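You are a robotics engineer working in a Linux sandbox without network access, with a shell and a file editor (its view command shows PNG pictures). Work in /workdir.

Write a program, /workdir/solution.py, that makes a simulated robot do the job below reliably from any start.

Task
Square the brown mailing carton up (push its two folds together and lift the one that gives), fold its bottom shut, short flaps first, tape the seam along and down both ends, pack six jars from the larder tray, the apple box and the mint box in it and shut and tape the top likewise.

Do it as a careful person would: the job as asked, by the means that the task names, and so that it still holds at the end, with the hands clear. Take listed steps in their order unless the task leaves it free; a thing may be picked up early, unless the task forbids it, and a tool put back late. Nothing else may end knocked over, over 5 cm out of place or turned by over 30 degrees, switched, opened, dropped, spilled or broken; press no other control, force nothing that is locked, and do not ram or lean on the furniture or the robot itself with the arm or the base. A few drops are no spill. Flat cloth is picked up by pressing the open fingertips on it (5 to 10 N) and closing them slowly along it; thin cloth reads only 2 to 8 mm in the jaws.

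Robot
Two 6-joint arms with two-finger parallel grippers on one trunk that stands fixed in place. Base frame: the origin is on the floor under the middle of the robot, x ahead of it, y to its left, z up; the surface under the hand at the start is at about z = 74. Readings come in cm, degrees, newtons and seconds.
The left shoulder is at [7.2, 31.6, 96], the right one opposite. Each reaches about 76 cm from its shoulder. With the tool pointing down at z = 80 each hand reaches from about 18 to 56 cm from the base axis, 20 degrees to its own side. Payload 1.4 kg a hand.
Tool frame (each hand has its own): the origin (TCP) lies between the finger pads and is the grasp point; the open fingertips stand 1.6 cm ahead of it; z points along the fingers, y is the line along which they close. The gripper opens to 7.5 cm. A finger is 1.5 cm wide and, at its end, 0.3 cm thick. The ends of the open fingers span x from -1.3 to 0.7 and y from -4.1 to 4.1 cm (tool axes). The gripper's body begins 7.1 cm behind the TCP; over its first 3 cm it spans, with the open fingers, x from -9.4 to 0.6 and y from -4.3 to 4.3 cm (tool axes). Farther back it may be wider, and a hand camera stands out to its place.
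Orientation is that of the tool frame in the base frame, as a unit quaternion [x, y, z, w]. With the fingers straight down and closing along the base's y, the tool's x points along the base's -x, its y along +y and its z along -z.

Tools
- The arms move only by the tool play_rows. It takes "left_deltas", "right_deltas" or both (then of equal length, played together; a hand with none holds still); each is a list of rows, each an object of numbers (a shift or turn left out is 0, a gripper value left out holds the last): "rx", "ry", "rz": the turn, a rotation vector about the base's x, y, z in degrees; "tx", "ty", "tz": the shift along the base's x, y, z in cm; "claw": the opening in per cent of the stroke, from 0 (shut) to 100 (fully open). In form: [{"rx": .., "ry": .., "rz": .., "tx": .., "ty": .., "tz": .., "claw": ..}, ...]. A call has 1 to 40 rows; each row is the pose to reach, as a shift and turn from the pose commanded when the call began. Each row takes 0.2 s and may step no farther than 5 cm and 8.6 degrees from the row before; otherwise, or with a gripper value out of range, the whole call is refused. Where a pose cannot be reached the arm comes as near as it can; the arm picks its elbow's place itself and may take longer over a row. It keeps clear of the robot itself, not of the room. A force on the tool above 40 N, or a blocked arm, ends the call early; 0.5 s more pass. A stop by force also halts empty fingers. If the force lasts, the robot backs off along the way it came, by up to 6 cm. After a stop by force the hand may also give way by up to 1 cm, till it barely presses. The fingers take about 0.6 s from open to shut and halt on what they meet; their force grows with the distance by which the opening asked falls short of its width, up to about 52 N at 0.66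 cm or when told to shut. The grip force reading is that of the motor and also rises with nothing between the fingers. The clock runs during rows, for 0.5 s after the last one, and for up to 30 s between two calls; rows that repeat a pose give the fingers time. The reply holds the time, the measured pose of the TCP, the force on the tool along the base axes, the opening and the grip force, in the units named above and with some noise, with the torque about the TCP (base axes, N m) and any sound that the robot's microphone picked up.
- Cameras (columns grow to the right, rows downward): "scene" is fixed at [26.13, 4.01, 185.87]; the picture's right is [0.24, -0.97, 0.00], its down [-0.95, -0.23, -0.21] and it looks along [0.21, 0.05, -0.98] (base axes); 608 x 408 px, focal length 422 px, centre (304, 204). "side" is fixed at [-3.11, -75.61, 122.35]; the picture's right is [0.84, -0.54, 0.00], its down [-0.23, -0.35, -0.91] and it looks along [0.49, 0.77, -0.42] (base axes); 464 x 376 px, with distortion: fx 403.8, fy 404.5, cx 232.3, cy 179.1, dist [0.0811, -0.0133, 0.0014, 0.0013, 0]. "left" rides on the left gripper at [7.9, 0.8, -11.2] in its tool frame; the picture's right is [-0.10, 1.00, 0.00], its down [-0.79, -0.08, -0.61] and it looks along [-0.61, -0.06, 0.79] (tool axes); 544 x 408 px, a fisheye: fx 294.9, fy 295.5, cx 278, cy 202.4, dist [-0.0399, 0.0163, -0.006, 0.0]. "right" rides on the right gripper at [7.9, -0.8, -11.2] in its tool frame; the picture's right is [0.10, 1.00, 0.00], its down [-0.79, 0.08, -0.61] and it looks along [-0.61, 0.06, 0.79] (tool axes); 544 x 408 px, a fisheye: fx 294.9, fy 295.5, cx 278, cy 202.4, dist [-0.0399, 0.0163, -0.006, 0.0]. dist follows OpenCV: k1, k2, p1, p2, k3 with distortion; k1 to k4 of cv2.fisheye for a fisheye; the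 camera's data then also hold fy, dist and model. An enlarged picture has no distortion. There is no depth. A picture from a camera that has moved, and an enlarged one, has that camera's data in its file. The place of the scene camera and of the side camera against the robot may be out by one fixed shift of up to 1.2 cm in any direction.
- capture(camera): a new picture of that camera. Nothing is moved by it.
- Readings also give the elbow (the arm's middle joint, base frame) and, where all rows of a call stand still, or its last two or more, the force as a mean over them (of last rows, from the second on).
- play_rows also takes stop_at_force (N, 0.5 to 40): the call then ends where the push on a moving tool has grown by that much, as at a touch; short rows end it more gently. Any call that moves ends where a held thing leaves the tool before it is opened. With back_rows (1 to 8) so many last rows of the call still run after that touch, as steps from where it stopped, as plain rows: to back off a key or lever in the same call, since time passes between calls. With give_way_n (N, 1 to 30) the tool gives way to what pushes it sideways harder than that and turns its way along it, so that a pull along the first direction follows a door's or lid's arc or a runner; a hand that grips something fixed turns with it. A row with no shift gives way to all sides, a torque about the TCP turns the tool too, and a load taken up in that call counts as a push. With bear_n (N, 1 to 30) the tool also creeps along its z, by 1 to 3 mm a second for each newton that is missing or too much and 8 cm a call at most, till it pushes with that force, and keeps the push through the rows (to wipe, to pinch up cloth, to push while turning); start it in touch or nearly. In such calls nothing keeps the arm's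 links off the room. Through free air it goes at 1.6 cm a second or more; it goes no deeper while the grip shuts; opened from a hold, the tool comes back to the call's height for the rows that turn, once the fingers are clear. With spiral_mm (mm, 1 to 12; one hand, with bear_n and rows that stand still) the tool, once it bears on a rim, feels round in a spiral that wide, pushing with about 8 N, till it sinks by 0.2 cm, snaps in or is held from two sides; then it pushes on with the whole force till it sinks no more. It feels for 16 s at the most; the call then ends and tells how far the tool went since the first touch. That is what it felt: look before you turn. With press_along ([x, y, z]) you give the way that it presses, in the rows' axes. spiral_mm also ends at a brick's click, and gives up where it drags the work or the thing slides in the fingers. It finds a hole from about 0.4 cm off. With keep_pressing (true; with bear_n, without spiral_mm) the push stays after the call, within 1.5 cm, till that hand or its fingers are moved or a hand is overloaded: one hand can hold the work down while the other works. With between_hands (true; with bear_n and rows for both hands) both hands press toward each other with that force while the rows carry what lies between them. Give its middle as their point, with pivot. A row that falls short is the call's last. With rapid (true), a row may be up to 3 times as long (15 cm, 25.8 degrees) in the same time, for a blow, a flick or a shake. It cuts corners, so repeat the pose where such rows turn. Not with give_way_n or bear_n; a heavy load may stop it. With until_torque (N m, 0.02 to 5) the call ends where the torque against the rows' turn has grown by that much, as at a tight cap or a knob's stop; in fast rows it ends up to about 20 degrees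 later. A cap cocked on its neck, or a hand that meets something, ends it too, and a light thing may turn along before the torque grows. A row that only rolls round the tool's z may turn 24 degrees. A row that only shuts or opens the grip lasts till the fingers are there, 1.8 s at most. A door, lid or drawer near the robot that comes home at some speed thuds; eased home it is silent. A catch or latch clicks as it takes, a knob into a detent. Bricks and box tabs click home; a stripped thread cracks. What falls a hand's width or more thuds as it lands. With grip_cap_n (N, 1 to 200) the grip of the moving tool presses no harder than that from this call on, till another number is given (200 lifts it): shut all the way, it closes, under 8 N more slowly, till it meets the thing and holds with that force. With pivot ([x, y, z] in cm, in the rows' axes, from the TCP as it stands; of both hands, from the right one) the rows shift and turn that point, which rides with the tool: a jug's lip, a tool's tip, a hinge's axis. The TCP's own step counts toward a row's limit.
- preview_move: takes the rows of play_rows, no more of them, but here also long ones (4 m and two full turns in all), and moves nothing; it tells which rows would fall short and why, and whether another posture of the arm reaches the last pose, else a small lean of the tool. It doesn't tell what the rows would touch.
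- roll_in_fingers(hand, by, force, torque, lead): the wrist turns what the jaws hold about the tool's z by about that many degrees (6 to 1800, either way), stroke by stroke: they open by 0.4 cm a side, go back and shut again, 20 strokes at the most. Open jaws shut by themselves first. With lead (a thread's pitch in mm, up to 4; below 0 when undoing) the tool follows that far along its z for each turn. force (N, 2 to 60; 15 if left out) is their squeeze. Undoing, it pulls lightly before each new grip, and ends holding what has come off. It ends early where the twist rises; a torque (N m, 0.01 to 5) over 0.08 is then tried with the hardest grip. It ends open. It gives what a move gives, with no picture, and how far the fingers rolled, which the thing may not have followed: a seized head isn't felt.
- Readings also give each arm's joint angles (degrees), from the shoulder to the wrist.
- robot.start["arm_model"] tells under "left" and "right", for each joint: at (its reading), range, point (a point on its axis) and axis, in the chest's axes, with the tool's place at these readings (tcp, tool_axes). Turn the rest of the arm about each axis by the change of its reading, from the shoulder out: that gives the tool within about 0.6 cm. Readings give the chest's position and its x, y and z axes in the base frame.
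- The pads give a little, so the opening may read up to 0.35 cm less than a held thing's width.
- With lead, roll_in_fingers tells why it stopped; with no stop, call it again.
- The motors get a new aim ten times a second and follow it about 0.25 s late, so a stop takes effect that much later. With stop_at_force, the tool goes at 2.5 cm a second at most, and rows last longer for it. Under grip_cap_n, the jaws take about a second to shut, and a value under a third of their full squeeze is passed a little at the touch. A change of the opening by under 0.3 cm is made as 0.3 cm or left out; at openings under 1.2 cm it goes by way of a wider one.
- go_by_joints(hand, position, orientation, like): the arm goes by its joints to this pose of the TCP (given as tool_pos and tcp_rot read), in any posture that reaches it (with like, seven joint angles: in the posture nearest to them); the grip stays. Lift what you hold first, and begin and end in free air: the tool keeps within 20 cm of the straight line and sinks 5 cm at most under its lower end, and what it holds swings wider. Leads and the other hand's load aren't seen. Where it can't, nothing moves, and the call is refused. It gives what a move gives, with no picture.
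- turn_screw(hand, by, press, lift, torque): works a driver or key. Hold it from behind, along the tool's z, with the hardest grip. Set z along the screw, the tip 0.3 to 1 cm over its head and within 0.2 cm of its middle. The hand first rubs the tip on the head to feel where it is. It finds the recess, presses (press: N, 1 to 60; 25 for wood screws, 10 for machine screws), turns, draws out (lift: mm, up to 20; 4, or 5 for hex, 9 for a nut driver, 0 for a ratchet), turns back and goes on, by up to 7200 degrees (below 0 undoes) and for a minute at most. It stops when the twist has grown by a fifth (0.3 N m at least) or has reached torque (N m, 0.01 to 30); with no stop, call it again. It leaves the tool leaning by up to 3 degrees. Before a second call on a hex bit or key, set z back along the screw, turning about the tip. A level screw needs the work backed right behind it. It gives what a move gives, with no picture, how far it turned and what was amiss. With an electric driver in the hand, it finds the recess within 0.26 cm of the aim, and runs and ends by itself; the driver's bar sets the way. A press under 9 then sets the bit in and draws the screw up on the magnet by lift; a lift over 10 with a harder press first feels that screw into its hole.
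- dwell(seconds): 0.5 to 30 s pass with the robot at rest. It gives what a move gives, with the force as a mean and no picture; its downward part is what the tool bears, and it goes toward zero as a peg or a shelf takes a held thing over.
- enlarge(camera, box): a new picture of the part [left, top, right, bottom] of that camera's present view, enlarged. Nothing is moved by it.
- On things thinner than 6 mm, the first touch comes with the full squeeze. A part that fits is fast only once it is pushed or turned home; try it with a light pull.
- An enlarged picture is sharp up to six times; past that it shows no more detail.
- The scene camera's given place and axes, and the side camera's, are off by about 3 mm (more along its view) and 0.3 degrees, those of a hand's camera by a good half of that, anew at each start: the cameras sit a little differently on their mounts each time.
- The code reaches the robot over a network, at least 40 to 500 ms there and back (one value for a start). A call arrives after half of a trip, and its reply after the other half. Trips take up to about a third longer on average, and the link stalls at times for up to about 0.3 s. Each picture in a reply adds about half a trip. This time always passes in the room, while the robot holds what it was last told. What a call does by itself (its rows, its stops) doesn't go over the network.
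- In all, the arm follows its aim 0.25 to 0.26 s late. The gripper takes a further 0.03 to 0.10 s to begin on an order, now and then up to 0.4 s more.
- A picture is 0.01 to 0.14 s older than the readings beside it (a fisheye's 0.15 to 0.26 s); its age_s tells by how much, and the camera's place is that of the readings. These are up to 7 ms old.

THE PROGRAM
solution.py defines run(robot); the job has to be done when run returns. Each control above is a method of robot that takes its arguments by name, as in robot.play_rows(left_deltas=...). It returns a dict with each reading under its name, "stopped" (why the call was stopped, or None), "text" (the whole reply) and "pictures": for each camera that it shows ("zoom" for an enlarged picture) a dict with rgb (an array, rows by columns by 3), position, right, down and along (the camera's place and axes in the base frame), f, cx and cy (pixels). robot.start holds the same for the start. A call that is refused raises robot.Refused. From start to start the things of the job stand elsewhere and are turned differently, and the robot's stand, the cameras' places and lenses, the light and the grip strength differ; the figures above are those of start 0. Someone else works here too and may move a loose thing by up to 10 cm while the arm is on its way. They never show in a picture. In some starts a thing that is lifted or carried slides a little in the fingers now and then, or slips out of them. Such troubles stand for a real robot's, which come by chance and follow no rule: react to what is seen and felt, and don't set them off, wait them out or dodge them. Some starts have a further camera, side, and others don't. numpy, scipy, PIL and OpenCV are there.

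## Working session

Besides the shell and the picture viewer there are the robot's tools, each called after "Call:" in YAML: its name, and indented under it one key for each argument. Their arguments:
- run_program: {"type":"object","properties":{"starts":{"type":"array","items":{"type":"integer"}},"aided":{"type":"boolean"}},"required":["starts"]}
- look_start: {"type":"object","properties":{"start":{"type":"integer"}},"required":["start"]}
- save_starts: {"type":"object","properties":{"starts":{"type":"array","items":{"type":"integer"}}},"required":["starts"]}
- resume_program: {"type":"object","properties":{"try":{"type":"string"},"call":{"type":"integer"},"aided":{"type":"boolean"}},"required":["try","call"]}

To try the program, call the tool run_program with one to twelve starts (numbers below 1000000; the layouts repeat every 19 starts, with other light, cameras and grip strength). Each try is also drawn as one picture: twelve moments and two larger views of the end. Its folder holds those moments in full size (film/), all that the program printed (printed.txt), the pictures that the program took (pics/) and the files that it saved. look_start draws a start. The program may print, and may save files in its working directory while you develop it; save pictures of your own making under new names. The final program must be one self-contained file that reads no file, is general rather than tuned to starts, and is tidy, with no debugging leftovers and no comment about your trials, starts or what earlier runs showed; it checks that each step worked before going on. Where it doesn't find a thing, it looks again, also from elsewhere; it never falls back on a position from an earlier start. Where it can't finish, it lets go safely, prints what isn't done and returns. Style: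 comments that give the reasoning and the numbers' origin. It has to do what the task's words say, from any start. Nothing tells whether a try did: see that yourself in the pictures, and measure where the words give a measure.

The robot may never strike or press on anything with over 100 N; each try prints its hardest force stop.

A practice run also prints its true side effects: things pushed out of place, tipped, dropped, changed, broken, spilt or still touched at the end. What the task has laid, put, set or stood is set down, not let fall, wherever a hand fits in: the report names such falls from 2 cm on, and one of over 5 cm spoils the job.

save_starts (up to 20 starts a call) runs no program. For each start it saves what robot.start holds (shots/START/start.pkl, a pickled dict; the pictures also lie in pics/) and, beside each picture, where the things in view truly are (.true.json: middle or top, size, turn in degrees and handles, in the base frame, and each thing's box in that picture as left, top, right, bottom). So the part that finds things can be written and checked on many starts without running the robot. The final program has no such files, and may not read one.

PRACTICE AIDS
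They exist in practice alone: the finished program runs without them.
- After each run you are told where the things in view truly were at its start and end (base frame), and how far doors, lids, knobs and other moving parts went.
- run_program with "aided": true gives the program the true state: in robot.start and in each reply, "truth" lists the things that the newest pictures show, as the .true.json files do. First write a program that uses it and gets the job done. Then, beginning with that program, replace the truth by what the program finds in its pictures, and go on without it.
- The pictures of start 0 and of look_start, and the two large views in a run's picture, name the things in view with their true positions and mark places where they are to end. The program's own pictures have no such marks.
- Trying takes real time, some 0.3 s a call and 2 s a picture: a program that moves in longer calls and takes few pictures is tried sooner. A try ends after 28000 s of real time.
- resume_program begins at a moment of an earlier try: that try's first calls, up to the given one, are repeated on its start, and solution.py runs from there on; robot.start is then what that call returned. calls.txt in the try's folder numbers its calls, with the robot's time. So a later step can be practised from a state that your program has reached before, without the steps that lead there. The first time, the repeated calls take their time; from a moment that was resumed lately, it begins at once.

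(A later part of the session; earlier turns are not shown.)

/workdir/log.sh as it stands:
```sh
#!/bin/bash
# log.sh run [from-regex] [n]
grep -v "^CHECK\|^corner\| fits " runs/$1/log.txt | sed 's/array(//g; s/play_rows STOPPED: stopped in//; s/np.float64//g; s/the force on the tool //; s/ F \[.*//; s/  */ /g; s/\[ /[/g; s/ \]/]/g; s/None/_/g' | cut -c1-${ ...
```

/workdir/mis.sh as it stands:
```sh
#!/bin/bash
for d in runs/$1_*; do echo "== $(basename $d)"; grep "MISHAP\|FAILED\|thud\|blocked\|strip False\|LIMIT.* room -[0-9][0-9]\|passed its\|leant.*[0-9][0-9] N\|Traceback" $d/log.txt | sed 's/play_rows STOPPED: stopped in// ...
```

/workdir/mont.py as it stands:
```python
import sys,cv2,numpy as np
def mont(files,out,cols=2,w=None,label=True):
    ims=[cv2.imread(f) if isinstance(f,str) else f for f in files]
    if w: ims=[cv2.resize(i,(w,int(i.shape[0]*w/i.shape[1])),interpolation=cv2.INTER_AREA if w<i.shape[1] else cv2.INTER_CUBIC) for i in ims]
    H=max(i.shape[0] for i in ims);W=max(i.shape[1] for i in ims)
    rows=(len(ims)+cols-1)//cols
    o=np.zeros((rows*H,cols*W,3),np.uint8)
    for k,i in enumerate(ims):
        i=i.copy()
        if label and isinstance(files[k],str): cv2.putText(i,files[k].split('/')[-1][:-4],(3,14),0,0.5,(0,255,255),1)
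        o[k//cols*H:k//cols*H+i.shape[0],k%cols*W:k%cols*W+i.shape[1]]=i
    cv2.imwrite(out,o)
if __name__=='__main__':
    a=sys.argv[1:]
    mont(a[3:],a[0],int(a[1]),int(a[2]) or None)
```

```bash
cd /workdir && ls && cat final.sh && cp final_1520.py solution.py && wc -l solution.py src/*.py && ls runs | tail -30
```

```text
__pycache__
ar.py
body.py
build.sh
cases.pkl
dl.sh
dry.py
dryall.py
e1.py
edit.py
ends.png
ends.py
ends2.py
ev.pkl
ev.py
ev2.py
ev3.py
evshow.py
exp
final.sh
final_0910.py
final_1240.py
final_1345.py
final_1520.py
final_preview.py
find000.pkl
find000.png
fit.py
fit2.py
gf.py
glare.py
k.py
k2.py
k3.py
keep
last.sh
lat.py
lb.py
log.sh
m0.png
m1.png
m12.png
m16.png
m4.png
m8.png
mis.sh
mont.py
off.py
p1.txt
p2.txt
pack3.py
pack_search.py
pack_search2.py
pics
pk.py
pk2.py
ps1.pkl
ps2.pkl
reg.py
reg12.pkl
reg18.pkl
reg2.py
reg6.pkl
rg.py
rg2.py
runs
selfc.py
shots
solution.py
sq.py
src
src_bak_0640
src_bak_0830
src_bak_1220
src_bak_1500
src_ctx10
st.py
start0
sv.py
t0.png
t1.png
t1.py
t2.png
t3.png
t4.py
t5.py
t6.py
t7.py
t8.py
unused.py
v.png
v2.png
wall.py
#!/bin/bash
# final.sh [out] : the tidy build, without the development notes
cd /workdir; out=${1:-solution.py}
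cat src/[a-i]_*.py | grep -v '\.note(' > $out; python3 -m py_compile $out && (python3 -m pyflakes $out 2>/dev/null; wc -l $out)
  2800 solution.py
   319 src/a_base.py
   296 src/b_robot.py
   112 src/c_see.py
   255 src/c_things.py
   115 src/d_calib.py
   295 src/dev.py
   365 src/e_world.py
   128 src/e_xfit.py
    74 src/f_plan.py
   108 src/g_strip.py
   376 src/h_bench.py
   671 src/i_job.py
  5914 total
103_start275
103_start276
103_start277
104_start272
105_start272
105_start277
105_start278
105_start279
105_start280
105_start281
105_start282
105_start283
105_start284
105_start285
105_start286
105_start287
106_start284
107_start284
108_start304
108_start305
108_start306
108_start309
108_start310
108_start312
108_start313
108_start314
108_start315
108_start319
108_start321
108_start322
```

```bash
cd /workdir && cat src/d_calib.py && ls runs/108_start312 runs/108_start312/pics && cat runs/108_start312/printed.txt | head -50
```

```text
# --------------------------------------------------------------- calibration

def grain(rgb, valid, sigma):
    """The wood's pattern without light and shade: a band pass, scaled to even contrast."""
    g, k = log_colours(rgb.mean(-1)), valid.astype(np.float32)
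    d = (blur(g * k, sigma) / (blur(k, sigma) + 1e-4) - blur(g * k, 3 * sigma) / (blur(k, 3 * sigma) + 1e-4)) * k
    return d / np.sqrt(blur(d * d, 5 * sigma) / (blur(k, 5 * sigma) + 1e-3) + 0.006 ** 2)


def beside_fingers(view):
    """Mask of a hand picture without the black gripper and the lens's dark corners."""
    dark = cv2.morphologyEx((view.rgb.max(-1) < 60).astype(np.uint8), cv2.MORPH_OPEN, np.ones((7, 7), np.uint8))
    mask = 1 - cv2.dilate(dark, np.ones((15, 15), np.uint8))
    mask[300:] = mask[:3] = mask[:, :3] = mask[:, -3:] = 0
    return mask


def locate_camera(bench, bare, view, pivot):
    """A hand camera's true pose, found by laying its picture of the bench over the map; None if they don't match."""
    res, first = bench.RES, view.pose
    col, row = bench.pixel(vec(*(first.p + 10 * first.R[:, 2])[:2], TABLE)).astype(int)
    part = (slice(max(row - 200, 0), row + 200), slice(max(col - 200, 0), col + 200))
    pts, rgb, known = bench.points[part], bench.rgb[part].astype(np.float32), bare[part]
    near = np.linalg.norm(pts[..., :2] - first.p[:2], axis=-1) < 1.3 * (first.p[2] - TABLE)
    mask = beside_fingers(view)

    # The error is mostly a turn about the fingertips: try each yaw, and let a shift stand in for the tilt.
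    wood, best = np.pad(grain(rgb[::2, ::2], known[::2, ::2], 1.0), 14), (-np.inf, None)
    for yaw in np.arange(-9, 9.1, 1.5):
        view.pose = first.turned(EZ, yaw, pivot)
        colours, seen = sample(view, pts[::2, ::2], mask)
        match = cv2.matchTemplate(wood, grain(colours, seen & near[::2, ::2], 1.0), cv2.TM_CCORR)
        shift = (14 - np.array(np.unravel_index(match.argmax(), match.shape))) * 2 * res
        best = max(best, (match.max(), view.pose.shifted(vec(*shift, 0))), key=lambda b: b[0])
    view.pose = best[1]

    # Gauss-Newton on all six freedoms; places that don't correlate (things, shadows) lose their weight.
    for sigma, skip, rounds in ((1.5, 2, 8), (1.0, 2, 6), (1.2, 1, 5)):
        p, k, n = pts[::skip, ::skip], known[::skip, ::skip], near[::skip, ::skip]
        a = grain(rgb[::skip, ::skip], k, sigma)
        for _ in range(rounds):
            colours, seen = sample(view, p, mask)
            b = grain(colours, seen & n & k, sigma)
            use = cv2.erode((seen & n & k).astype(np.uint8), np.ones((5, 5), np.uint8)) > 0
            alike = (blur(a * b, 8 * sigma) / np.sqrt(blur(a * a, 8 * sigma) * blur(b * b, 8 * sigma) + 1e-3))[use]
            if use.sum() < 1000:
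                return None
            weight = np.clip(alike, 0, 1) ** 3 / (1 + (a - b)[use] ** 2)
            slope = -np.stack(np.gradient((a + b) / 2), -1)[use] / (res * skip)
            ray = p[use] - view.pose.p
            normal = np.column_stack([slope, -(slope * ray[:, :2]).sum(1) / ray[:, 2]])
            J = np.hstack([normal, np.radians(np.cross(ray, normal))])
            change = 1.3 * np.linalg.solve(J.T @ (J * weight[:, None]) + np.eye(6), J.T @ (weight * (b - a)[use]))
            view.pose = Pose(view.pose.p + change[:3], from_rotvec(change[3:]) @ view.pose.R)
    good = (alike > 0.6).sum() > 8000 and np.abs(change).max() < 0.04
    return view.pose if good else None


def fit_arms(shots, nadir):
    """Both arms' models and the map's scale from (side, joints, read tool pose, read camera pose, true camera pose)."""
    def misfits(x):
        models = {s: ArmModel(s, ArmModel.USUAL + x[14 * k:14 * k + 14] * ArmModel.SPREAD) for k, s in enumerate(SIDES)}
        rows = []
        for side, q, read, camera, found in shots:
            guess = models[side].true_pose(q, read) @ models[side].mount @ read.inv() @ camera
            place_ = nadir + (1 + 0.006 * x[28]) * (guess.p - nadir)
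            rows.append(np.r_[(found.p - place_) / 0.07, rotvec(found.R @ guess.R.T) / 0.15])
        return models, np.reshape(rows, (-1, 6))

    x = np.zeros(29)
    for loss in ("linear", "cauchy"):
        x = optimize.least_squares(lambda v: np.r_[misfits(v)[1].ravel(), v], x, loss=loss, f_scale=2.5, max_nfev=8).x
    models, rows = misfits(x)
    return models, 0.006 * x[28], np.sqrt((rows ** 2).mean(1))


# Looks for the left arm (the right one mirrors them): place, heading, lean, and turns about the tool's x and z.
CALIBRATION_LOOKS = (((38, 44, 96), 45, 15, 10, 0), ((52, 36, 94), -25, 25, -15, -20), ((54, 20, 93), 10, 15, 15, -35),
                     ((46, 16, 95), -45, 25, 0, 15), ((32, 18, 91), -10, 0, -15, -45), ((30, 30, 97), 0, 20, 20, 55),
                     ((44, 40, 92), 15, 5, -20, 50), ((28, 44, 93), 50, 5, 0, -40))


def calibrate(rig, bench, bare):
    """The motors' readings are some degrees off: measure both arms against the scene camera's map."""
    shots, wood = [], {s: [] for s in SIDES}
    for rise in (0.0, 2.5):
        for (x, y, z), yaw, lean, swing, roll in CALIBRATION_LOOKS:
            goals = {}
            for side in SIDES:
                s = hand_sign(side)
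                goals[side] = Pose((x - rise, s * y, z + rise), down(s * yaw, lean) @ rot(EX, s * swing) @ rot(EZ, s * roll))
            rig.move(**goals, step=4.5, turn=8.2, hold=1)
            for side, arm in rig.arms.items():
                view = rig.look(side)
                camera = arm.read @ (arm.at @ arm.model.mount).inv() @ view.pose
                found = locate_camera(bench, bare, view, arm.at.p)
                if found is not None:
                    shots.append((side, arm.q, arm.read, camera, found))
                    points = bench.points[bare][::40]
                    colours, seen = sample(view, points, beside_fingers(view))
                    wood[side].append(bench.wood + wood_tint(colours[seen]) - wood_tint(sample(bench, points[seen])[0]))
        models, scale, misfit = fit_arms(shots, vec(*bench.pose.p[:2], TABLE))
        good = [sum(shot[0] == side and m < 2.5 for shot, m in zip(shots, misfit)) for side in SIDES]
        if min(good) >= 4:
            break
    else:
        raise Failed("the scene camera does not show the bench as the hand cameras see it")
    for side, arm in rig.arms.items():
        arm.refit(models[side])
        rig.wood[side] = np.median(wood[side], axis=0)
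    # A map that came out too large was taken from lower down than the camera's data say.
    rig.scene_drop = (bench.pose.p[2] - TABLE) * scale / (1 + scale)
    bench.pose = bench.pose.shifted(-rig.scene_drop * EZ)
runs/108_start312:
calls.txt
film
film.png
log.txt
pics
printed.txt
s00__scene.png
s01__side.png
solution.py
states.pkl

runs/108_start312/pics:
000_left.json
000_left.png
000_right.json
000_right.png
000_scene.json
000_scene.png
000_side.json
000_side.png
002_scene.json
002_scene.png
003_zoom.json
003_zoom.png
004_zoom.json
004_zoom.png
005_zoom.json
005_zoom.png
006_zoom.json
006_zoom.png
008_left.json
008_left.png
009_right.json
009_right.png
012_left.json
012_left.png
013_right.json
013_right.png
015_left.json
015_left.png
016_right.json
016_right.png
019_left.json
019_left.png
020_right.json
020_right.png
022_left.json
022_left.png
023_right.json
023_right.png
026_left.json
026_left.png
027_right.json
027_right.png
029_left.json
029_left.png
030_right.json
030_right.png
033_left.json
033_left.png
034_right.json
034_right.png
036_left.json
036_left.png
037_right.json
037_right.png
040_left.json
040_left.png
041_right.json
041_right.png
043_left.json
043_left.png
044_right.json
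044_right.png
047_left.json
047_left.png
048_right.json
048_right.png
050_left.json
050_left.png
051_right.json
051_right.png
054_left.json
054_left.png
055_right.json
055_right.png
057_left.json
057_left.png
058_right.json
058_right.png
061_left.json
061_left.png
062_right.json
062_right.png
067_scene.json
067_scene.png
068_zoom.json
068_zoom.png
069_zoom.json
069_zoom.png
070_zoom.json
070_zoom.png
071_zoom.json
071_zoom.png
073_left.json
073_left.png
074_right.json
074_right.png
077_left.json
077_left.png
078_right.json
078_right.png
080_left.json
080_left.png
081_right.json
081_right.png
084_left.json
084_left.png
085_right.json
085_right.png
087_left.json
087_left.png
088_right.json
088_right.png
091_left.json
091_left.png
092_right.json
092_right.png
094_left.json
094_left.png
095_right.json
095_right.png
098_left.json
098_left.png
099_right.json
099_right.png
101_left.json
101_left.png
102_right.json
102_right.png
105_left.json
105_left.png
106_right.json
106_right.png
108_left.json
108_left.png
109_right.json
109_right.png
112_left.json
112_left.png
113_right.json
113_right.png
115_left.json
115_left.png
116_right.json
116_right.png
119_left.json
119_left.png
120_right.json
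120_right.png
122_left.json
122_left.png
123_right.json
123_right.png
126_left.json
126_left.png
127_right.json
127_right.png
132_scene.json
132_scene.png
133_zoom.json
133_zoom.png
134_zoom.json
134_zoom.png
135_zoom.json
135_zoom.png
136_zoom.json
136_zoom.png
138_left.json
138_left.png
139_right.json
139_right.png
141_left.json
141_left.png
142_right.json
142_right.png
145_left.json
145_left.png
146_right.json
146_right.png
148_left.json
148_left.png
149_right.json
149_right.png
152_left.json
152_left.png
153_right.json
153_right.png
155_left.json
155_left.png
156_right.json
156_right.png
158_left.json
158_left.png
159_right.json
159_right.png
162_left.json
162_left.png
163_right.json
163_right.png
165_left.json
165_left.png
166_right.json
166_right.png
168_left.json
168_left.png
169_right.json
169_right.png
171_left.json
171_left.png
172_right.json
172_right.png
175_left.json
175_left.png
176_right.json
176_right.png
178_left.json
178_left.png
179_right.json
179_right.png
182_left.json
182_left.png
183_right.json
183_right.png
185_left.json
185_left.png
186_right.json
186_right.png
188_left.json
188_left.png
189_right.json
189_right.png
194_scene.json
194_scene.png
195_zoom.json
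195_zoom.png
196_zoom.json
196_zoom.png
197_zoom.json
197_zoom.png
198_zoom.json
198_zoom.png
200_left.json
200_left.png
201_right.json
201_right.png
203_left.json
203_left.png
204_right.json
204_right.png
206_left.json
206_left.png
207_right.json
207_right.png
210_left.json
210_left.png
211_right.json
211_right.png
213_left.json
213_left.png
214_right.json
214_right.png
216_left.json
216_left.png
217_right.json
217_right.png
219_left.json
219_left.png
220_right.json
220_right.png
223_left.json
223_left.png
224_right.json
224_right.png
226_left.json
226_left.png
227_right.json
227_right.png
229_left.json
229_left.png
230_right.json
230_right.png
232_left.json
232_left.png
233_right.json
233_right.png
236_left.json
236_left.png
237_right.json
237_right.png
239_left.json
239_left.png
240_right.json
240_right.png
242_left.json
242_left.png
243_right.json
243_right.png
245_left.json
245_left.png
246_right.json
246_right.png
249_left.json
249_left.png
250_right.json
250_right.png
254_scene.json
254_scene.png
255_zoom.json
255_zoom.png
256_zoom.json
256_zoom.png
257_zoom.json
257_zoom.png
258_zoom.json
258_zoom.png
260_left.json
260_left.png
261_right.json
261_right.png
263_left.json
263_left.png
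264_right.json
264_right.png
266_left.json
266_left.png
267_right.json
267_right.png
269_left.json
269_left.png
270_right.json
270_right.png
273_left.json
273_left.png
274_right.json
274_right.png
276_left.json
276_left.png
277_right.json
277_right.png
279_left.json
279_left.png
280_right.json
280_right.png
283_left.json
283_left.png
284_right.json
284_right.png
286_left.json
286_left.png
287_right.json
287_right.png
289_left.json
289_left.png
290_right.json
290_right.png
292_left.json
292_left.png
293_right.json
293_right.png
295_left.json
295_left.png
296_right.json
296_right.png
299_left.json
299_left.png
300_right.json
300_right.png
302_left.json
302_left.png
303_right.json
303_right.png
305_left.json
305_left.png
306_right.json
306_right.png
308_left.json
308_left.png
309_right.json
309_right.png
314_scene.json
314_scene.png
315_zoom.json
315_zoom.png
316_zoom.json
316_zoom.png
317_zoom.json
317_zoom.png
318_zoom.json
318_zoom.png
320_left.json
320_left.png
321_right.json
321_right.png
323_left.json
323_left.png
324_right.json
324_right.png
326_left.json
326_left.png
327_right.json
327_right.png
329_left.json
329_left.png
330_right.json
330_right.png
333_left.json
333_left.png
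334_right.json
334_right.png
336_left.json
336_left.png
337_right.json
337_right.png
339_left.json
339_left.png
340_right.json
340_right.png
342_left.json
342_left.png
343_right.json
343_right.png
345_left.json
345_left.png
346_right.json
346_right.png
348_left.json
348_left.png
349_right.json
349_right.png
352_left.json
352_left.png
353_right.json
353_right.png
355_left.json
355_left.png
356_right.json
356_right.png
358_left.json
358_left.png
359_right.json
359_right.png
361_left.json
361_left.png
362_right.json
362_right.png
364_left.json
364_left.png
365_right.json
365_right.png
368_left.json
368_left.png
369_right.json
369_right.png
373_scene.json
373_scene.png
374_zoom.json
374_zoom.png
375_zoom.json
375_zoom.png
376_zoom.json
376_zoom.png
377_zoom.json
377_zoom.png
379_left.json
379_left.png
380_right.json
380_right.png
382_left.json
382_left.png
383_right.json
383_right.png
385_left.json
385_left.png
386_right.json
386_right.png
388_left.json
388_left.png
389_right.json
389_right.png
391_left.json
391_left.png
392_right.json
392_right.png
395_left.json
395_left.png
396_right.json
396_right.png
398_left.json
398_left.png
399_right.json
399_right.png
401_left.json
401_left.png
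402_right.json
402_right.png
404_left.json
404_left.png
405_right.json
405_right.png
407_left.json
407_left.png
408_right.json
408_right.png
410_left.json
410_left.png
411_right.json
411_right.png
413_left.json
413_left.png
414_right.json
414_right.png
417_left.json
417_left.png
418_right.json
418_right.png
420_left.json
420_left.png
421_right.json
421_right.png
423_left.json
423_left.png
424_right.json
424_right.png
426_left.json
426_left.png
427_right.json
427_right.png
431_scene.json
431_scene.png
432_zoom.json
432_zoom.png
433_zoom.json
433_zoom.png
434_zoom.json
434_zoom.png
435_zoom.json
435_zoom.png
437_left.json
437_left.png
438_right.json
438_right.png
440_left.json
440_left.png
441_right.json
441_right.png
443_left.json
443_left.png
444_right.json
444_right.png
446_left.json
446_left.png
447_right.json
447_right.png
449_left.json
449_left.png
450_right.json
450_right.png
452_left.json
452_left.png
453_right.json
453_right.png
456_left.json
456_left.png
457_right.json
457_right.png
459_left.json
459_left.png
460_right.json
460_right.png
462_left.json
462_left.png
463_right.json
463_right.png
465_left.json
465_left.png
466_right.json
466_right.png
468_left.json
468_left.png
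469_right.json
469_right.png
471_left.json
471_left.png
472_right.json
472_right.png
474_left.json
474_left.png
475_right.json
475_right.png
477_left.json
477_left.png
479_right.json
479_right.png
481_left.json
481_left.png
482_right.json
482_right.png
484_left.json
484_left.png
485_right.json
485_right.png
489_scene.json
489_scene.png
490_zoom.json
490_zoom.png
491_zoom.json
491_zoom.png
492_zoom.json
492_zoom.png
493_zoom.json
493_zoom.png
495_left.json
495_left.png
496_right.json
496_right.png
498_left.json
498_left.png
499_right.json
499_right.png
501_left.json
501_left.png
502_right.json
502_right.png
504_left.json
504_left.png
505_right.json
505_right.png
507_left.json
507_left.png
508_right.json
508_right.png
510_left.json
510_left.png
511_right.json
511_right.png
513_left.json
513_left.png
514_right.json
514_right.png
517_left.json
517_left.png
518_right.json
518_right.png
520_left.json
520_left.png
521_right.json
521_right.png
523_left.json
523_left.png
524_right.json
524_right.png
526_left.json
526_left.png
527_right.json
527_right.png
529_left.json
529_left.png
530_right.json
530_right.png
532_left.json
532_left.png
533_right.json
533_right.png
535_left.json
535_left.png
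536_right.json
536_right.png
538_left.json
538_left.png
539_right.json
539_right.png
541_left.json
541_left.png
542_right.json
542_right.png
547_scene.json
547_scene.png
548_zoom.json
548_zoom.png
549_zoom.json
549_zoom.png
550_zoom.json
550_zoom.png
551_zoom.json
551_zoom.png
553_left.json
553_left.png
554_right.json
554_right.png
556_left.json
556_left.png
557_right.json
557_right.png
559_left.json
559_left.png
560_right.json
560_right.png
562_left.json
562_left.png
563_right.json
563_right.png
565_left.json
565_left.png
566_right.json
566_right.png
568_left.json
568_left.png
569_right.json
569_right.png
571_left.json
571_left.png
572_right.json
572_right.png
574_left.json
574_left.png
575_right.json
575_right.png
578_left.json
578_left.png
579_right.json
579_right.png
581_left.json
581_left.png
582_right.json
582_right.png
584_left.json
584_left.png
585_right.json
585_right.png
587_left.json
587_left.png
588_right.json
588_right.png
590_left.json
590_left.png
591_right.json
591_right.png
593_left.json
593_left.png
594_right.json
594_right.png
596_left.json
596_left.png
597_right.json
597_right.png
599_left.json
599_left.png
600_right.json
600_right.png
601_zoom.json
601_zoom.png
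602_zoom.json
602_zoom.png
FAILED 0 look the bench over the scene camera does not show the bench as the hand cameras see it
```

```bash
cd /workdir && python3 mont.py v.png 3 600 runs/108_start312/pics/000_scene.png runs/108_start312/pics/002_scene.png runs/108_start312/pics/003_zoom.png runs/108_start312/pics/008_left.png runs/108_start312/pics/009_right.png runs/108_start312/pics/016_right.png; head -c 2500 runs/108_start312/log.txt; grep -n "def survey" -A45 src/h_bench.py src/i_job.py | head -90; ./log.sh 108_start306 "stop|STOP" 12 | head -40
```

```text
PLAN {17.2: ['begin', 28], 9.8: [26]}
===== 0 look the bench over call 0 t 0
[54] 65s MISHAP the scene camera does not show the bench as the hand cameras see it
[110] 136s MISHAP the scene camera does not show the bench as the hand cameras see it
[166] 207s MISHAP the scene camera does not show the bench as the hand cameras see it
[222] 277s MISHAP the scene camera does not show the bench as the hand cameras see it
[278] 347s MISHAP the scene camera does not show the bench as the hand cameras see it
[334] 418s MISHAP the scene camera does not show the bench as the hand cameras see it
[390] 489s MISHAP the scene camera does not show the bench as the hand cameras see it
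[446] 560s MISHAP the scene camera does not show the bench as the hand cameras see it
[502] 630s MISHAP the scene camera does not show the bench as the hand cameras see it
[558] 702s MISHAP the scene camera does not show the bench as the hand cameras see it
FAILED 0 look the bench over the scene camera does not show the bench as the hand cameras see it
[560] T : C [35.2, 3.1, 74.2] yaw -93 tilt 0; backB=0; backW=178; red tape gun [40.7, -29.5, 76.9] yaw -3 tilt 0; rightT=-0; rightW=2
src/h_bench.py:33:    def survey(self):
src/h_bench.py-34-        rig = self.rig
src/h_bench.py-35-        rig.move(**PARK, step=4.5, turn=8.2)
src/h_bench.py-36-        bench = self.map()
src/h_bench.py-37-        inside = np.abs(find_flat_carton(bench).inv()(bench.points))
src/h_bench.py-38-        calibrate(rig, bench, bench.seen & ((inside[..., 0] > FLAT_WIDE / 2 + 3) | (inside[..., 1] > FLAT_LONG / 2 + 3)))
src/h_bench.py-39-        self.corner = vec(*find_bench_edges(bench))
src/h_bench.py-40-        # The instruction card stands 52 cm or more behind the bench's edge, between 40 and 96 cm from its right end.
src/h_bench.py-41-        self.things["card"] = Block(Pose((*self.corner + (62, 68), TABLE)), (20, 56, 70))
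src/h_bench.py-42-        rig.move(**PARK, step=4.5, turn=8.2)
src/h_bench.py-43-        self.take_stock(self.map())
src/h_bench.py-44-
src/h_bench.py-45-    def support(self, points):
src/h_bench.py-46-        """How far these points are inside the bench's front edge and right end."""
src/h_bench.py-47-        return np.min(np.atleast_2d(points)[:, :2] - self.corner)
src/h_bench.py-48-
src/h_bench.py-49-    def on_bench(self, point, depth=56):
src/h_bench.py-50-        """The things of the job stand within 50 cm of the bench's edge and 112 cm of its right end; a fall may add 6."""
src/h_bench.py-51-        return self.support(point) > 0 and np.all(point[:2] < self.corner + (depth, depth + 62))
src/h_bench.py-52-
src/h_bench.py-53-    def take_stock(self, bench):
src/h_bench.py-54-        """Finds the things of the job on a map of the bench, and what that doesn't show from the hands."""
src/h_bench.py-55-        def find(things, floor=TABLE, others=()):
src/h_bench.py-56-            poses, middle = [], vec(*self.corner + (25, 56), TABLE)
src/h_bench.py-57-            for view, near, half in itertools.chain([(bench, middle, 56)], self.wide_views(middle)):
src/h_bench.py-58-                for _, pose in things[0].rests[0].sightings(view, near, half, floor, others):
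src/h_bench.py-59-                    if self.on_bench(pose.p, 50) and all(np.linalg.norm(pose.p - p.p) > 3 for p in poses):
src/h_bench.py-60-                        poses.append(pose)
src/h_bench.py-61-                if len(poses) >= len(things):
src/h_bench.py-62-                    break
src/h_bench.py-63-            else:
src/h_bench.py-64-                raise Failed("cannot find the " + things[-1].name)
src/h_bench.py-65-            for thing, pose in zip(things, poses):
src/h_bench.py-66-                self.things[thing.name], thing.pose = thing, pose
src/h_bench.py-67-            return things
src/h_bench.py-68-
src/h_bench.py-69-        self.things["carton"] = tube(find_flat_carton(bench), FLAT)
src/h_bench.py-70-        gun = find([Gun("tape gun")])
src/h_bench.py-71-        places_ = [jar.centre for jar in find([Jar("jar %d" % k) for k in range(1, 7)], TABLE + TRAY_FLOOR, gun)]
src/h_bench.py-72-        low, high = np.min(places_, 0)[:2], np.max(places_, 0)[:2]
src/h_bench.py-73-        self.things["tray"] = Block(Pose((*(low + high) / 2, TABLE + 0.7)), (*high - low + 10, 1.4))
src/h_bench.py-74-        for name, colour in BOXES.items():
src/h_bench.py-75-            find([Box(name, colour)], TABLE, gun)
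src/h_bench.py-76-
src/h_bench.py-77-    def over_carton(self, point):
src/h_bench.py-78-        return not self.carton.lying and np.all(np.abs(self.carton.pose.inv()(point)[:2]) < (HALF_LONG, HALF_WIDE))
```

View /workdir/v.png

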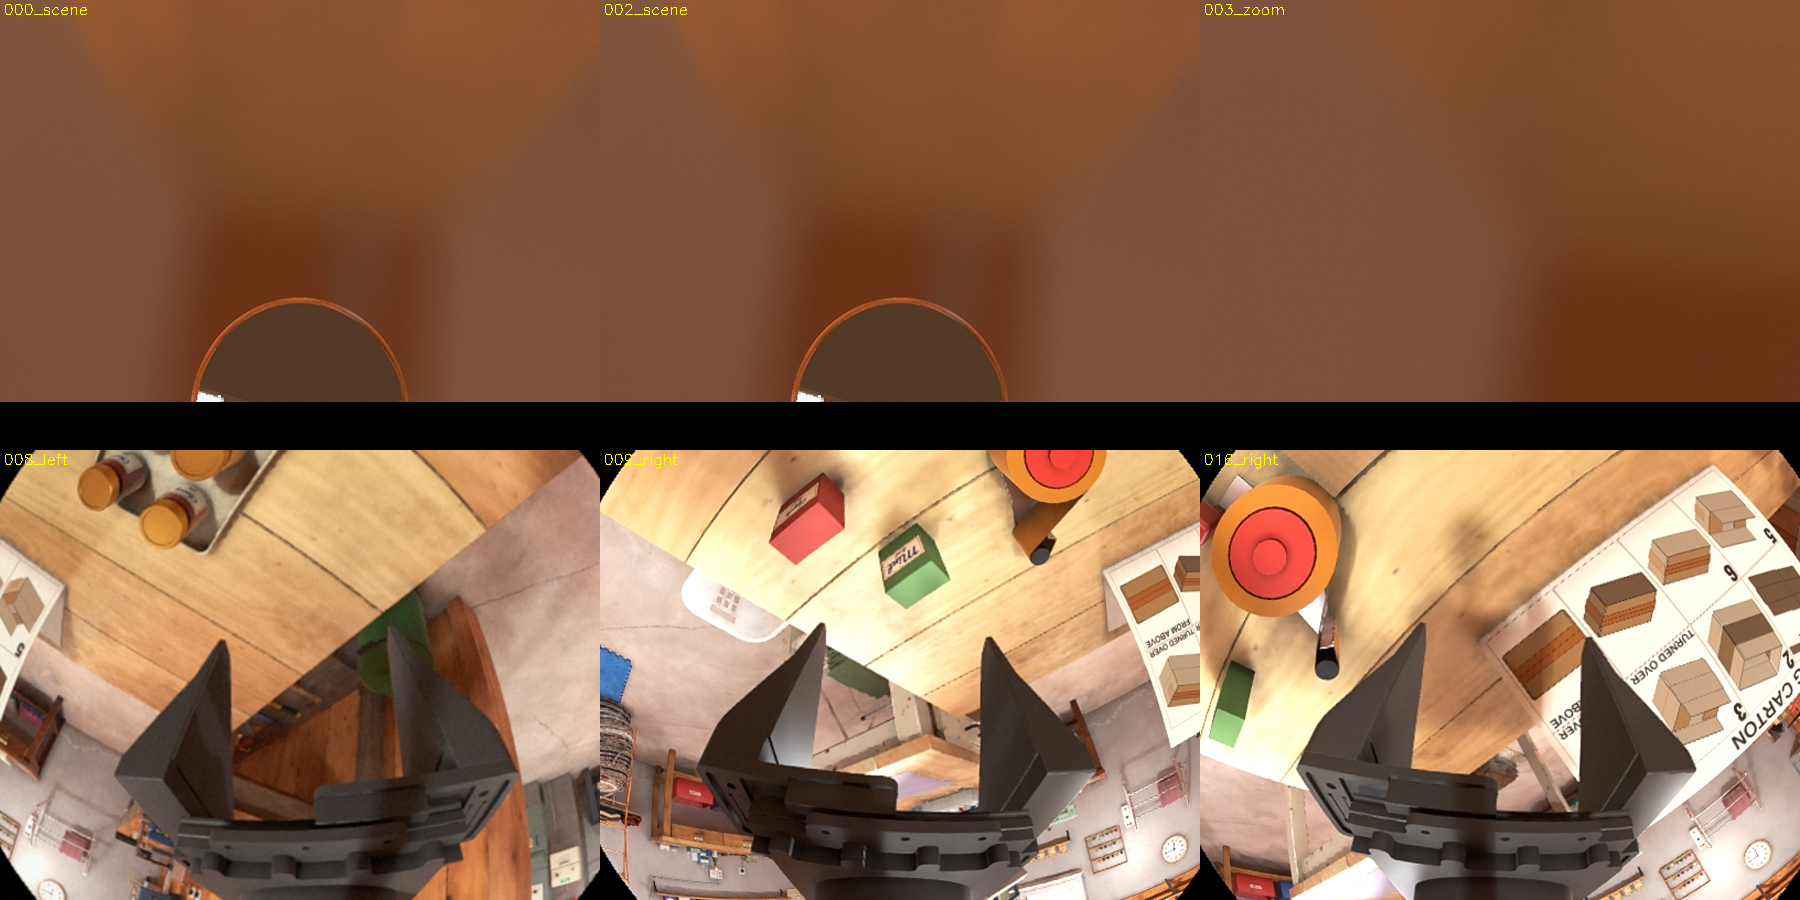

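```bash
cd /workdir && grep -n "map(\|scene\|Bench\b\|BenchMap\|bench\.\|wide_views" src/[a-i]_*.py | grep -v "^src/d_calib" ; cat src/c_see.py; ./mis.sh 108 2>/dev/null | grep -v "scene camera does not" | cut -c1-170 | head -90
```

```text
src/a_base.py:4:found anew at each start. Both arms are first calibrated against the scene camera, whose frame all poses are then in.
src/b_robot.py:111:    """The robot, driven by true poses in the scene camera's frame."""
src/b_robot.py:120:        self.scene_drop, self.wood, self.heard = 0.0, {}, ""
src/b_robot.py:121:        self.scene = View(robot.start["pictures"]["scene"])
src/b_robot.py:172:                args[side + "_deltas"] = [dict(zip(("tx", "ty", "tz", "rx", "ry", "rz", "claw"), map(float, d))) for d in deltas]
src/b_robot.py:279:        elif camera == "scene":
src/b_robot.py:280:            view.pose = view.pose.shifted(-self.scene_drop * EZ)
src/b_robot.py:283:    def look(self, camera="scene"):
src/b_robot.py:291:        """An enlarged scene picture that shows at least half cm round the point."""
src/b_robot.py:292:        size = vec(*self.scene.rgb.shape[1::-1])
src/b_robot.py:293:        reach = half * self.scene.f[0] / ((point - self.scene.pose.p) @ self.scene.pose.R[:, 2])
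src/b_robot.py:295:        middle = np.clip(self.scene.pixel(point), reach, size - reach)
src/b_robot.py:296:        return self.zoom("scene", [*(middle - reach), *(middle + reach)])
src/c_see.py:19:    out = cv2.remap(image, flat, None, mode)
src/c_see.py:38:class BenchMap(View):
src/c_see.py:39:    """Enlarged scene pictures joined into one that looks straight down from the scene camera's place."""
src/c_see.py:59:    """Covers the bench with enlarged scene pictures of about 0.13 cm a pixel."""
src/c_see.py:60:    scene = rig.look("scene")
src/c_see.py:61:    height, width = scene.rgb.shape[:2]
src/c_see.py:62:    px = scene.pixel(grid(Pose((0, 0, TABLE)), (18, 80), (-64, 58), 3.0)).reshape(-1, 2)
src/c_see.py:64:    size = np.minimum(1.0, 0.13 * scene.f[0] / (scene.pose.p[2] - TABLE)) * vec(width, height)
src/c_see.py:73:                tiles.append(rig.zoom("scene", [*corner, *(corner + size)]))
src/c_see.py:74:    return BenchMap(tiles)
src/c_see.py:86:    def score_map(frame, half):
src/c_see.py:108:        best = max(best, score_map(place(43, 0, yaw, TABLE + 1.1), 36), key=lambda b: b[0])
src/c_see.py:111:        best = max(best, score_map(rough.turned(EZ, turn), 16), key=lambda b: b[0])
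src/c_things.py:68:            cv2.circle(mask, tuple(map(int, middle)), int((ball[3] + grow) * cm_in_pixels(view, ball[:3])), 1, -1)
src/c_things.py:231:        Bench.note(None, "askew", round(score(pose)), pose(HUB).round(1), pose.R[2].round(2))
src/c_things.py:244:    Bench.note(None, "hub", shift, float(scores.max()))
src/c_things.py:252:    for axis, band in ((0, np.abs(bench.points[..., 1]) < 45), (1, np.abs(bench.points[..., 0] - 55) < 14)):
src/c_things.py:253:        votes = np.where(band & bench.seen, np.where(wood, 1.0, -1.0), 0.0).sum(1 - axis)
src/c_things.py:254:        edges.append(np.take(bench.points, np.argmax(np.cumsum(votes)), axis)[0, axis])
src/e_world.py:250:    """The left hand's way from the carton as it lies or stands to where it is to stand; the carton keeps 2 cm above the bench."""
src/g_strip.py:6:    """Where the gun is brought to hang: beyond the far end, its roller a hand's width over the bench."""
src/g_strip.py:40:        Bench.note(self, "roller", self.stop[:2], self.miss())
src/h_bench.py:10:class Bench:
src/h_bench.py:27:    def map(self):
src/h_bench.py:29:        middle = bench.seen & (np.abs(bench.points[..., 1]) < 45) & (np.abs(bench.points[..., 0] - 55) < 20)
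src/h_bench.py:30:        bench.wood = self.rig.wood["scene"] = wood_tint(bench.rgb[middle])
src/h_bench.py:36:        bench = self.map()
src/h_bench.py:37:        inside = np.abs(find_flat_carton(bench).inv()(bench.points))
src/h_bench.py:38:        calibrate(rig, bench, bench.seen & ((inside[..., 0] > FLAT_WIDE / 2 + 3) | (inside[..., 1] > FLAT_LONG / 2 + 3)))
src/h_bench.py:43:        self.take_stock(self.map())
src/h_bench.py:57:            for view, near, half in itertools.chain([(bench, middle, 56)], self.wide_views(middle)):
src/h_bench.py:115:    def wide_views(self, near):
src/h_bench.py:118:        yield self.map(), vec(*self.corner + (25, 56), TABLE), 62
src/h_bench.py:137:            found = next(filter(None, (self.search(thing, *view, True) for view in self.wide_views(thing.centre))), None)
src/h_bench.py:198:            # A gun on edge is placed better by the scene camera than by the hand's slanting view.
src/i_job.py:5:class Job(Bench):
src/i_job.py:7:        Bench.__init__(self, robot)


# ---------------------------------------------------------------- perception

def blur(a, sigma):
    return cv2.GaussianBlur(a, (0, 0), sigma)


def disc(radius):
    n = 2 * max(1, int(round(radius))) + 1
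    return cv2.getStructuringElement(cv2.MORPH_ELLIPSE, (n, n))


def pick(image, px, mode=cv2.INTER_LINEAR):
    """The image's values at an array of pixels of any shape."""
    flat = np.ascontiguousarray(px, np.float32).reshape(-1, 2)
    n = len(flat)
    flat = np.pad(flat, ((0, -n % 1024), (0, 0))).reshape(-1, 1024, 2)
    out = cv2.remap(image, flat, None, mode)
    return out.reshape((-1,) + image.shape[2:])[:n].reshape(px.shape[:-1] + image.shape[2:])


def sample(view, pts, mask=None):
    """Colours of base-frame points in a view, and which of them it shows."""
    px = view.pixel(pts)
    if mask is None:
        mask = np.pad(np.ones(np.subtract(view.rgb.shape[:2], 4), np.uint8), 2)
    seen = (pick(mask, px, cv2.INTER_NEAREST) > 0) & ((pts - view.pose.p) @ view.pose.R[:, 2] > 1)
    return pick(view.rgb, px).astype(np.float32), seen


def grid(frame, xs, ys, res):
    """Points of a frame's x-y plane laid out as a map: x up, y to the left."""
    X, Y = np.meshgrid(np.arange(xs[1], xs[0], -res), np.arange(ys[1], ys[0], -res), indexing="ij")
    return frame(np.stack([X, Y, np.zeros_like(X)], -1))


class BenchMap(View):
    """Enlarged scene pictures joined into one that looks straight down from the scene camera's place."""
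    RES = 0.15
    XS, YS = (12.0, 88.0), (-72.0, 68.0)

    def __init__(self, tiles):
        self.points = grid(Pose((0, 0, TABLE)), self.XS, self.YS, self.RES)
        total, weight = 0.0, 0.0
        for tile in tiles:
            colours, seen = sample(tile, self.points)
            w = cv2.distanceTransform(seen.astype(np.uint8), cv2.DIST_L2, 3)
            total, weight = total + colours * w[..., None], weight + w
        self.seen = weight > 0
        eye = tiles[0].pose.p
        View.__init__(self, dict(
            rgb=(total / np.maximum(weight, 1e-3)[..., None]).round().astype(np.uint8), position=eye,
            right=-EY, down=-EX, along=-EZ, f=(eye[2] - TABLE) / self.RES,
            cx=(self.YS[1] - eye[1]) / self.RES + 0.5, cy=(self.XS[1] - eye[0]) / self.RES + 0.5))


def map_bench(rig):
    """Covers the bench with enlarged scene pictures of about 0.13 cm a pixel."""
    scene = rig.look("scene")
    height, width = scene.rgb.shape[:2]
    px = scene.pixel(grid(Pose((0, 0, TABLE)), (18, 80), (-64, 58), 3.0)).reshape(-1, 2)
    px = px[np.all((px > 0) & (px < (width, height)), axis=1)]
    size = np.minimum(1.0, 0.13 * scene.f[0] / (scene.pose.p[2] - TABLE)) * vec(width, height)
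    low, high = px.min(0), px.max(0)
    steps = [np.linspace(low[k], max(low[k], high[k] - size[k]), 1 + math.ceil(max(0, high[k] - low[k] - size[k]) / (size[k] - 6)))
             for k in (0, 1)]
    tiles = []
    for u in steps[0]:
        for v in steps[1]:
            corner = np.minimum(vec(u, v), vec(width, height) - size)
            if np.all((px >= corner) & (px <= corner + size), axis=1).sum() > 3:
                tiles.append(rig.zoom("scene", [*corner, *(corner + size)]))
    return BenchMap(tiles)


def log_colours(rgb):
    """Logarithms, so that a step between two colours is as strong in dim light as in bright."""
    return np.log(np.asarray(rgb, np.float32) + 8)


def find_flat_carton(bench):
    """The flat carton's frame (x toward its top flaps, y toward its left fold) by its outline, creases and two slots."""
    res, best = 0.2, (-np.inf, None)

    def score_map(frame, half):
        pts = grid(frame, (-half, half), (-half - 6, half + 6), res)
        img = blur(log_colours(sample(bench, pts)[0]), 0.8)
        across, along = (np.minimum(np.linalg.norm(g, axis=-1), 0.06) for g in np.gradient(img, axis=(0, 1)))
        grey = img.mean(-1)
        slot = np.clip(np.minimum(np.roll(grey, 4, 1), np.roll(grey, -4, 1)) - grey, 0, 0.4)
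        crease = np.clip(np.minimum(np.roll(grey, 4, 0), np.roll(grey, -4, 0)) - grey, -0.05, 0.08)

        def line(image, x, y, dx, dy):
            mean = cv2.blur(image, (max(1, round(dy / res)), max(1, round(dx / res))))
            return ndimage.shift(mean, (x / res, y / res), order=0)

        total = 0.0
        for s in (-1, 1):
            total = (total + np.log(0.01 + line(across, s * FLAT_WIDE / 2, 0, 0, FLAT_LONG - 2))
                     + np.log(0.01 + line(along, 0, s * FLAT_LONG / 2, FLAT_WIDE - 2, 0))
                     + np.log(0.03 + line(slot, s * 8.7, FLAT_LONG / 2 - WIDE - 0.1, 6, 0))
                     + np.log(0.07 + line(crease, s * DEEP / 2, 0, 0, FLAT_LONG - 2)))
        k = np.unravel_index(np.argmax(total), total.shape)
        return total[k], Pose(pts[k], frame.R)

    for yaw in np.arange(-40, 40.1, 2.0):
        best = max(best, score_map(place(43, 0, yaw, TABLE + 1.1), 36), key=lambda b: b[0])
    rough = best[1]
    for turn in np.arange(-1.5, 1.6, 0.5):
        best = max(best, score_map(rough.turned(EZ, turn), 16), key=lambda b: b[0])
    return place(*best[1].p[:2], heading(best[1].R[:, 0]))
== 108_start304
[161] 320s MISHAP dropped
[308] 543s MISHAP cannot get hold of the tape gun
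FAILED 6 tape the bottom cannot get hold of the tape gun
[742] 1025s MISHAP cannot get hold of the tape gun
[844] 1152s MISHAP the tape gun cannot be brought to its place
[868] 1190s MISHAP cannot get hold of the tape gun
== 108_start305
 [183] | heard: thud
[184] 341s MISHAP dropped
== 108_start306
[171] 323s MISHAP dropped
 [416] row 1 (left hand): the force on the tool passed its limit at 40 N (the readings
[416] 771s MISHAP an arm ran into something
[552] 1018s blocked [-0.53 0.43 5.94]
[556] 1024s blocked [-0.16 0.47 5.4 ]
[560] 1030s blocked [-0.76 0.6 3.98]
[564] 1036s blocked [-0.28 0.62 4.09]
[632] 1170s MISHAP dropped
== 108_start309
 [159] | heard: thud
[160] 393s MISHAP dropped
[279] 642s MISHAP cannot find the tape gun
FAILED 6 tape the bottom cannot find the tape gun
[545] 1158s MISHAP cannot find the tape gun
[545] 1158s MISHAP the tape gun is out of reach
[578] 1226s MISHAP cannot find the tape gun
== 108_start310
[153] 346s MISHAP dropped
[360] 718s MISHAP cannot get hold of the tape gun
FAILED 6 tape the bottom cannot get hold of the tape gun
[746] 1300s MISHAP cannot get hold of the tape gun
[850] 1458s MISHAP the tape gun cannot be brought to its place
== 108_start312
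== 108_start313
 [193] | heard: thud
[194] 413s MISHAP dropped
[265] 510s MISHAP the tape gun is out of reach
FAILED 6 tape the bottom the tape gun is out of reach
[277] 531s MISHAP the tape gun is out of reach
== 108_start314
[168] 332s MISHAP dropped
[516] 991s MISHAP cannot get hold of the tape gun
== 108_start315
 [161] | heard: thud
[162] 340s MISHAP dropped
 [427] LIMIT left room -11.3 at row 5/7 [46.08 0.21 88.97] [ 42. 67. 21. 94. 94. -88.]
 [433] LIMIT left room -11.3 at row 2/8 [46.08 0.21 88.97] [ 42. 67. 21. 94. 94. -88.]
[598] 1188s MISHAP dropped
== 108_start319
 [156] | heard: thud
[157] 329s MISHAP dropped
[354] 680s MISHAP the tape gun cannot be laid on its plate
[1054] 1945s MISHAP cannot get hold of the tape gun
 [1077] row 2 (right hand): the force on the tool passed its limit at 48 N (the reading
[1077] 1975s MISHAP an arm ran into something
 [1086] row 2 (right hand): the force on the tool passed its limit at 57 N (the reading
[1086] 2000s MISHAP an arm ran into something
 [1095] row 2 (right hand): the force on the tool passed its limit at 57 N (the reading
[1095] 2024s MISHAP an arm ran into something
 [1104] row 2 (right hand): the force on the tool passed its limit at 60 N (the reading
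[1104] 2049s MISHAP an arm ran into something
== 108_start321
 [159] | heard: thud, thud
[160] 315s MISHAP dropped
[188] 335s MISHAP the tape gun is out of reach
FAILED 6 tape the bottom the tape gun is out of reach
[201] 354s MISHAP the tape gun is out of reach
== 108_start322
[161] 321s MISHAP dropped
[272] 501s MISHAP cannot get hold of the tape gun
[656] 1210s MISHAP dropped
```

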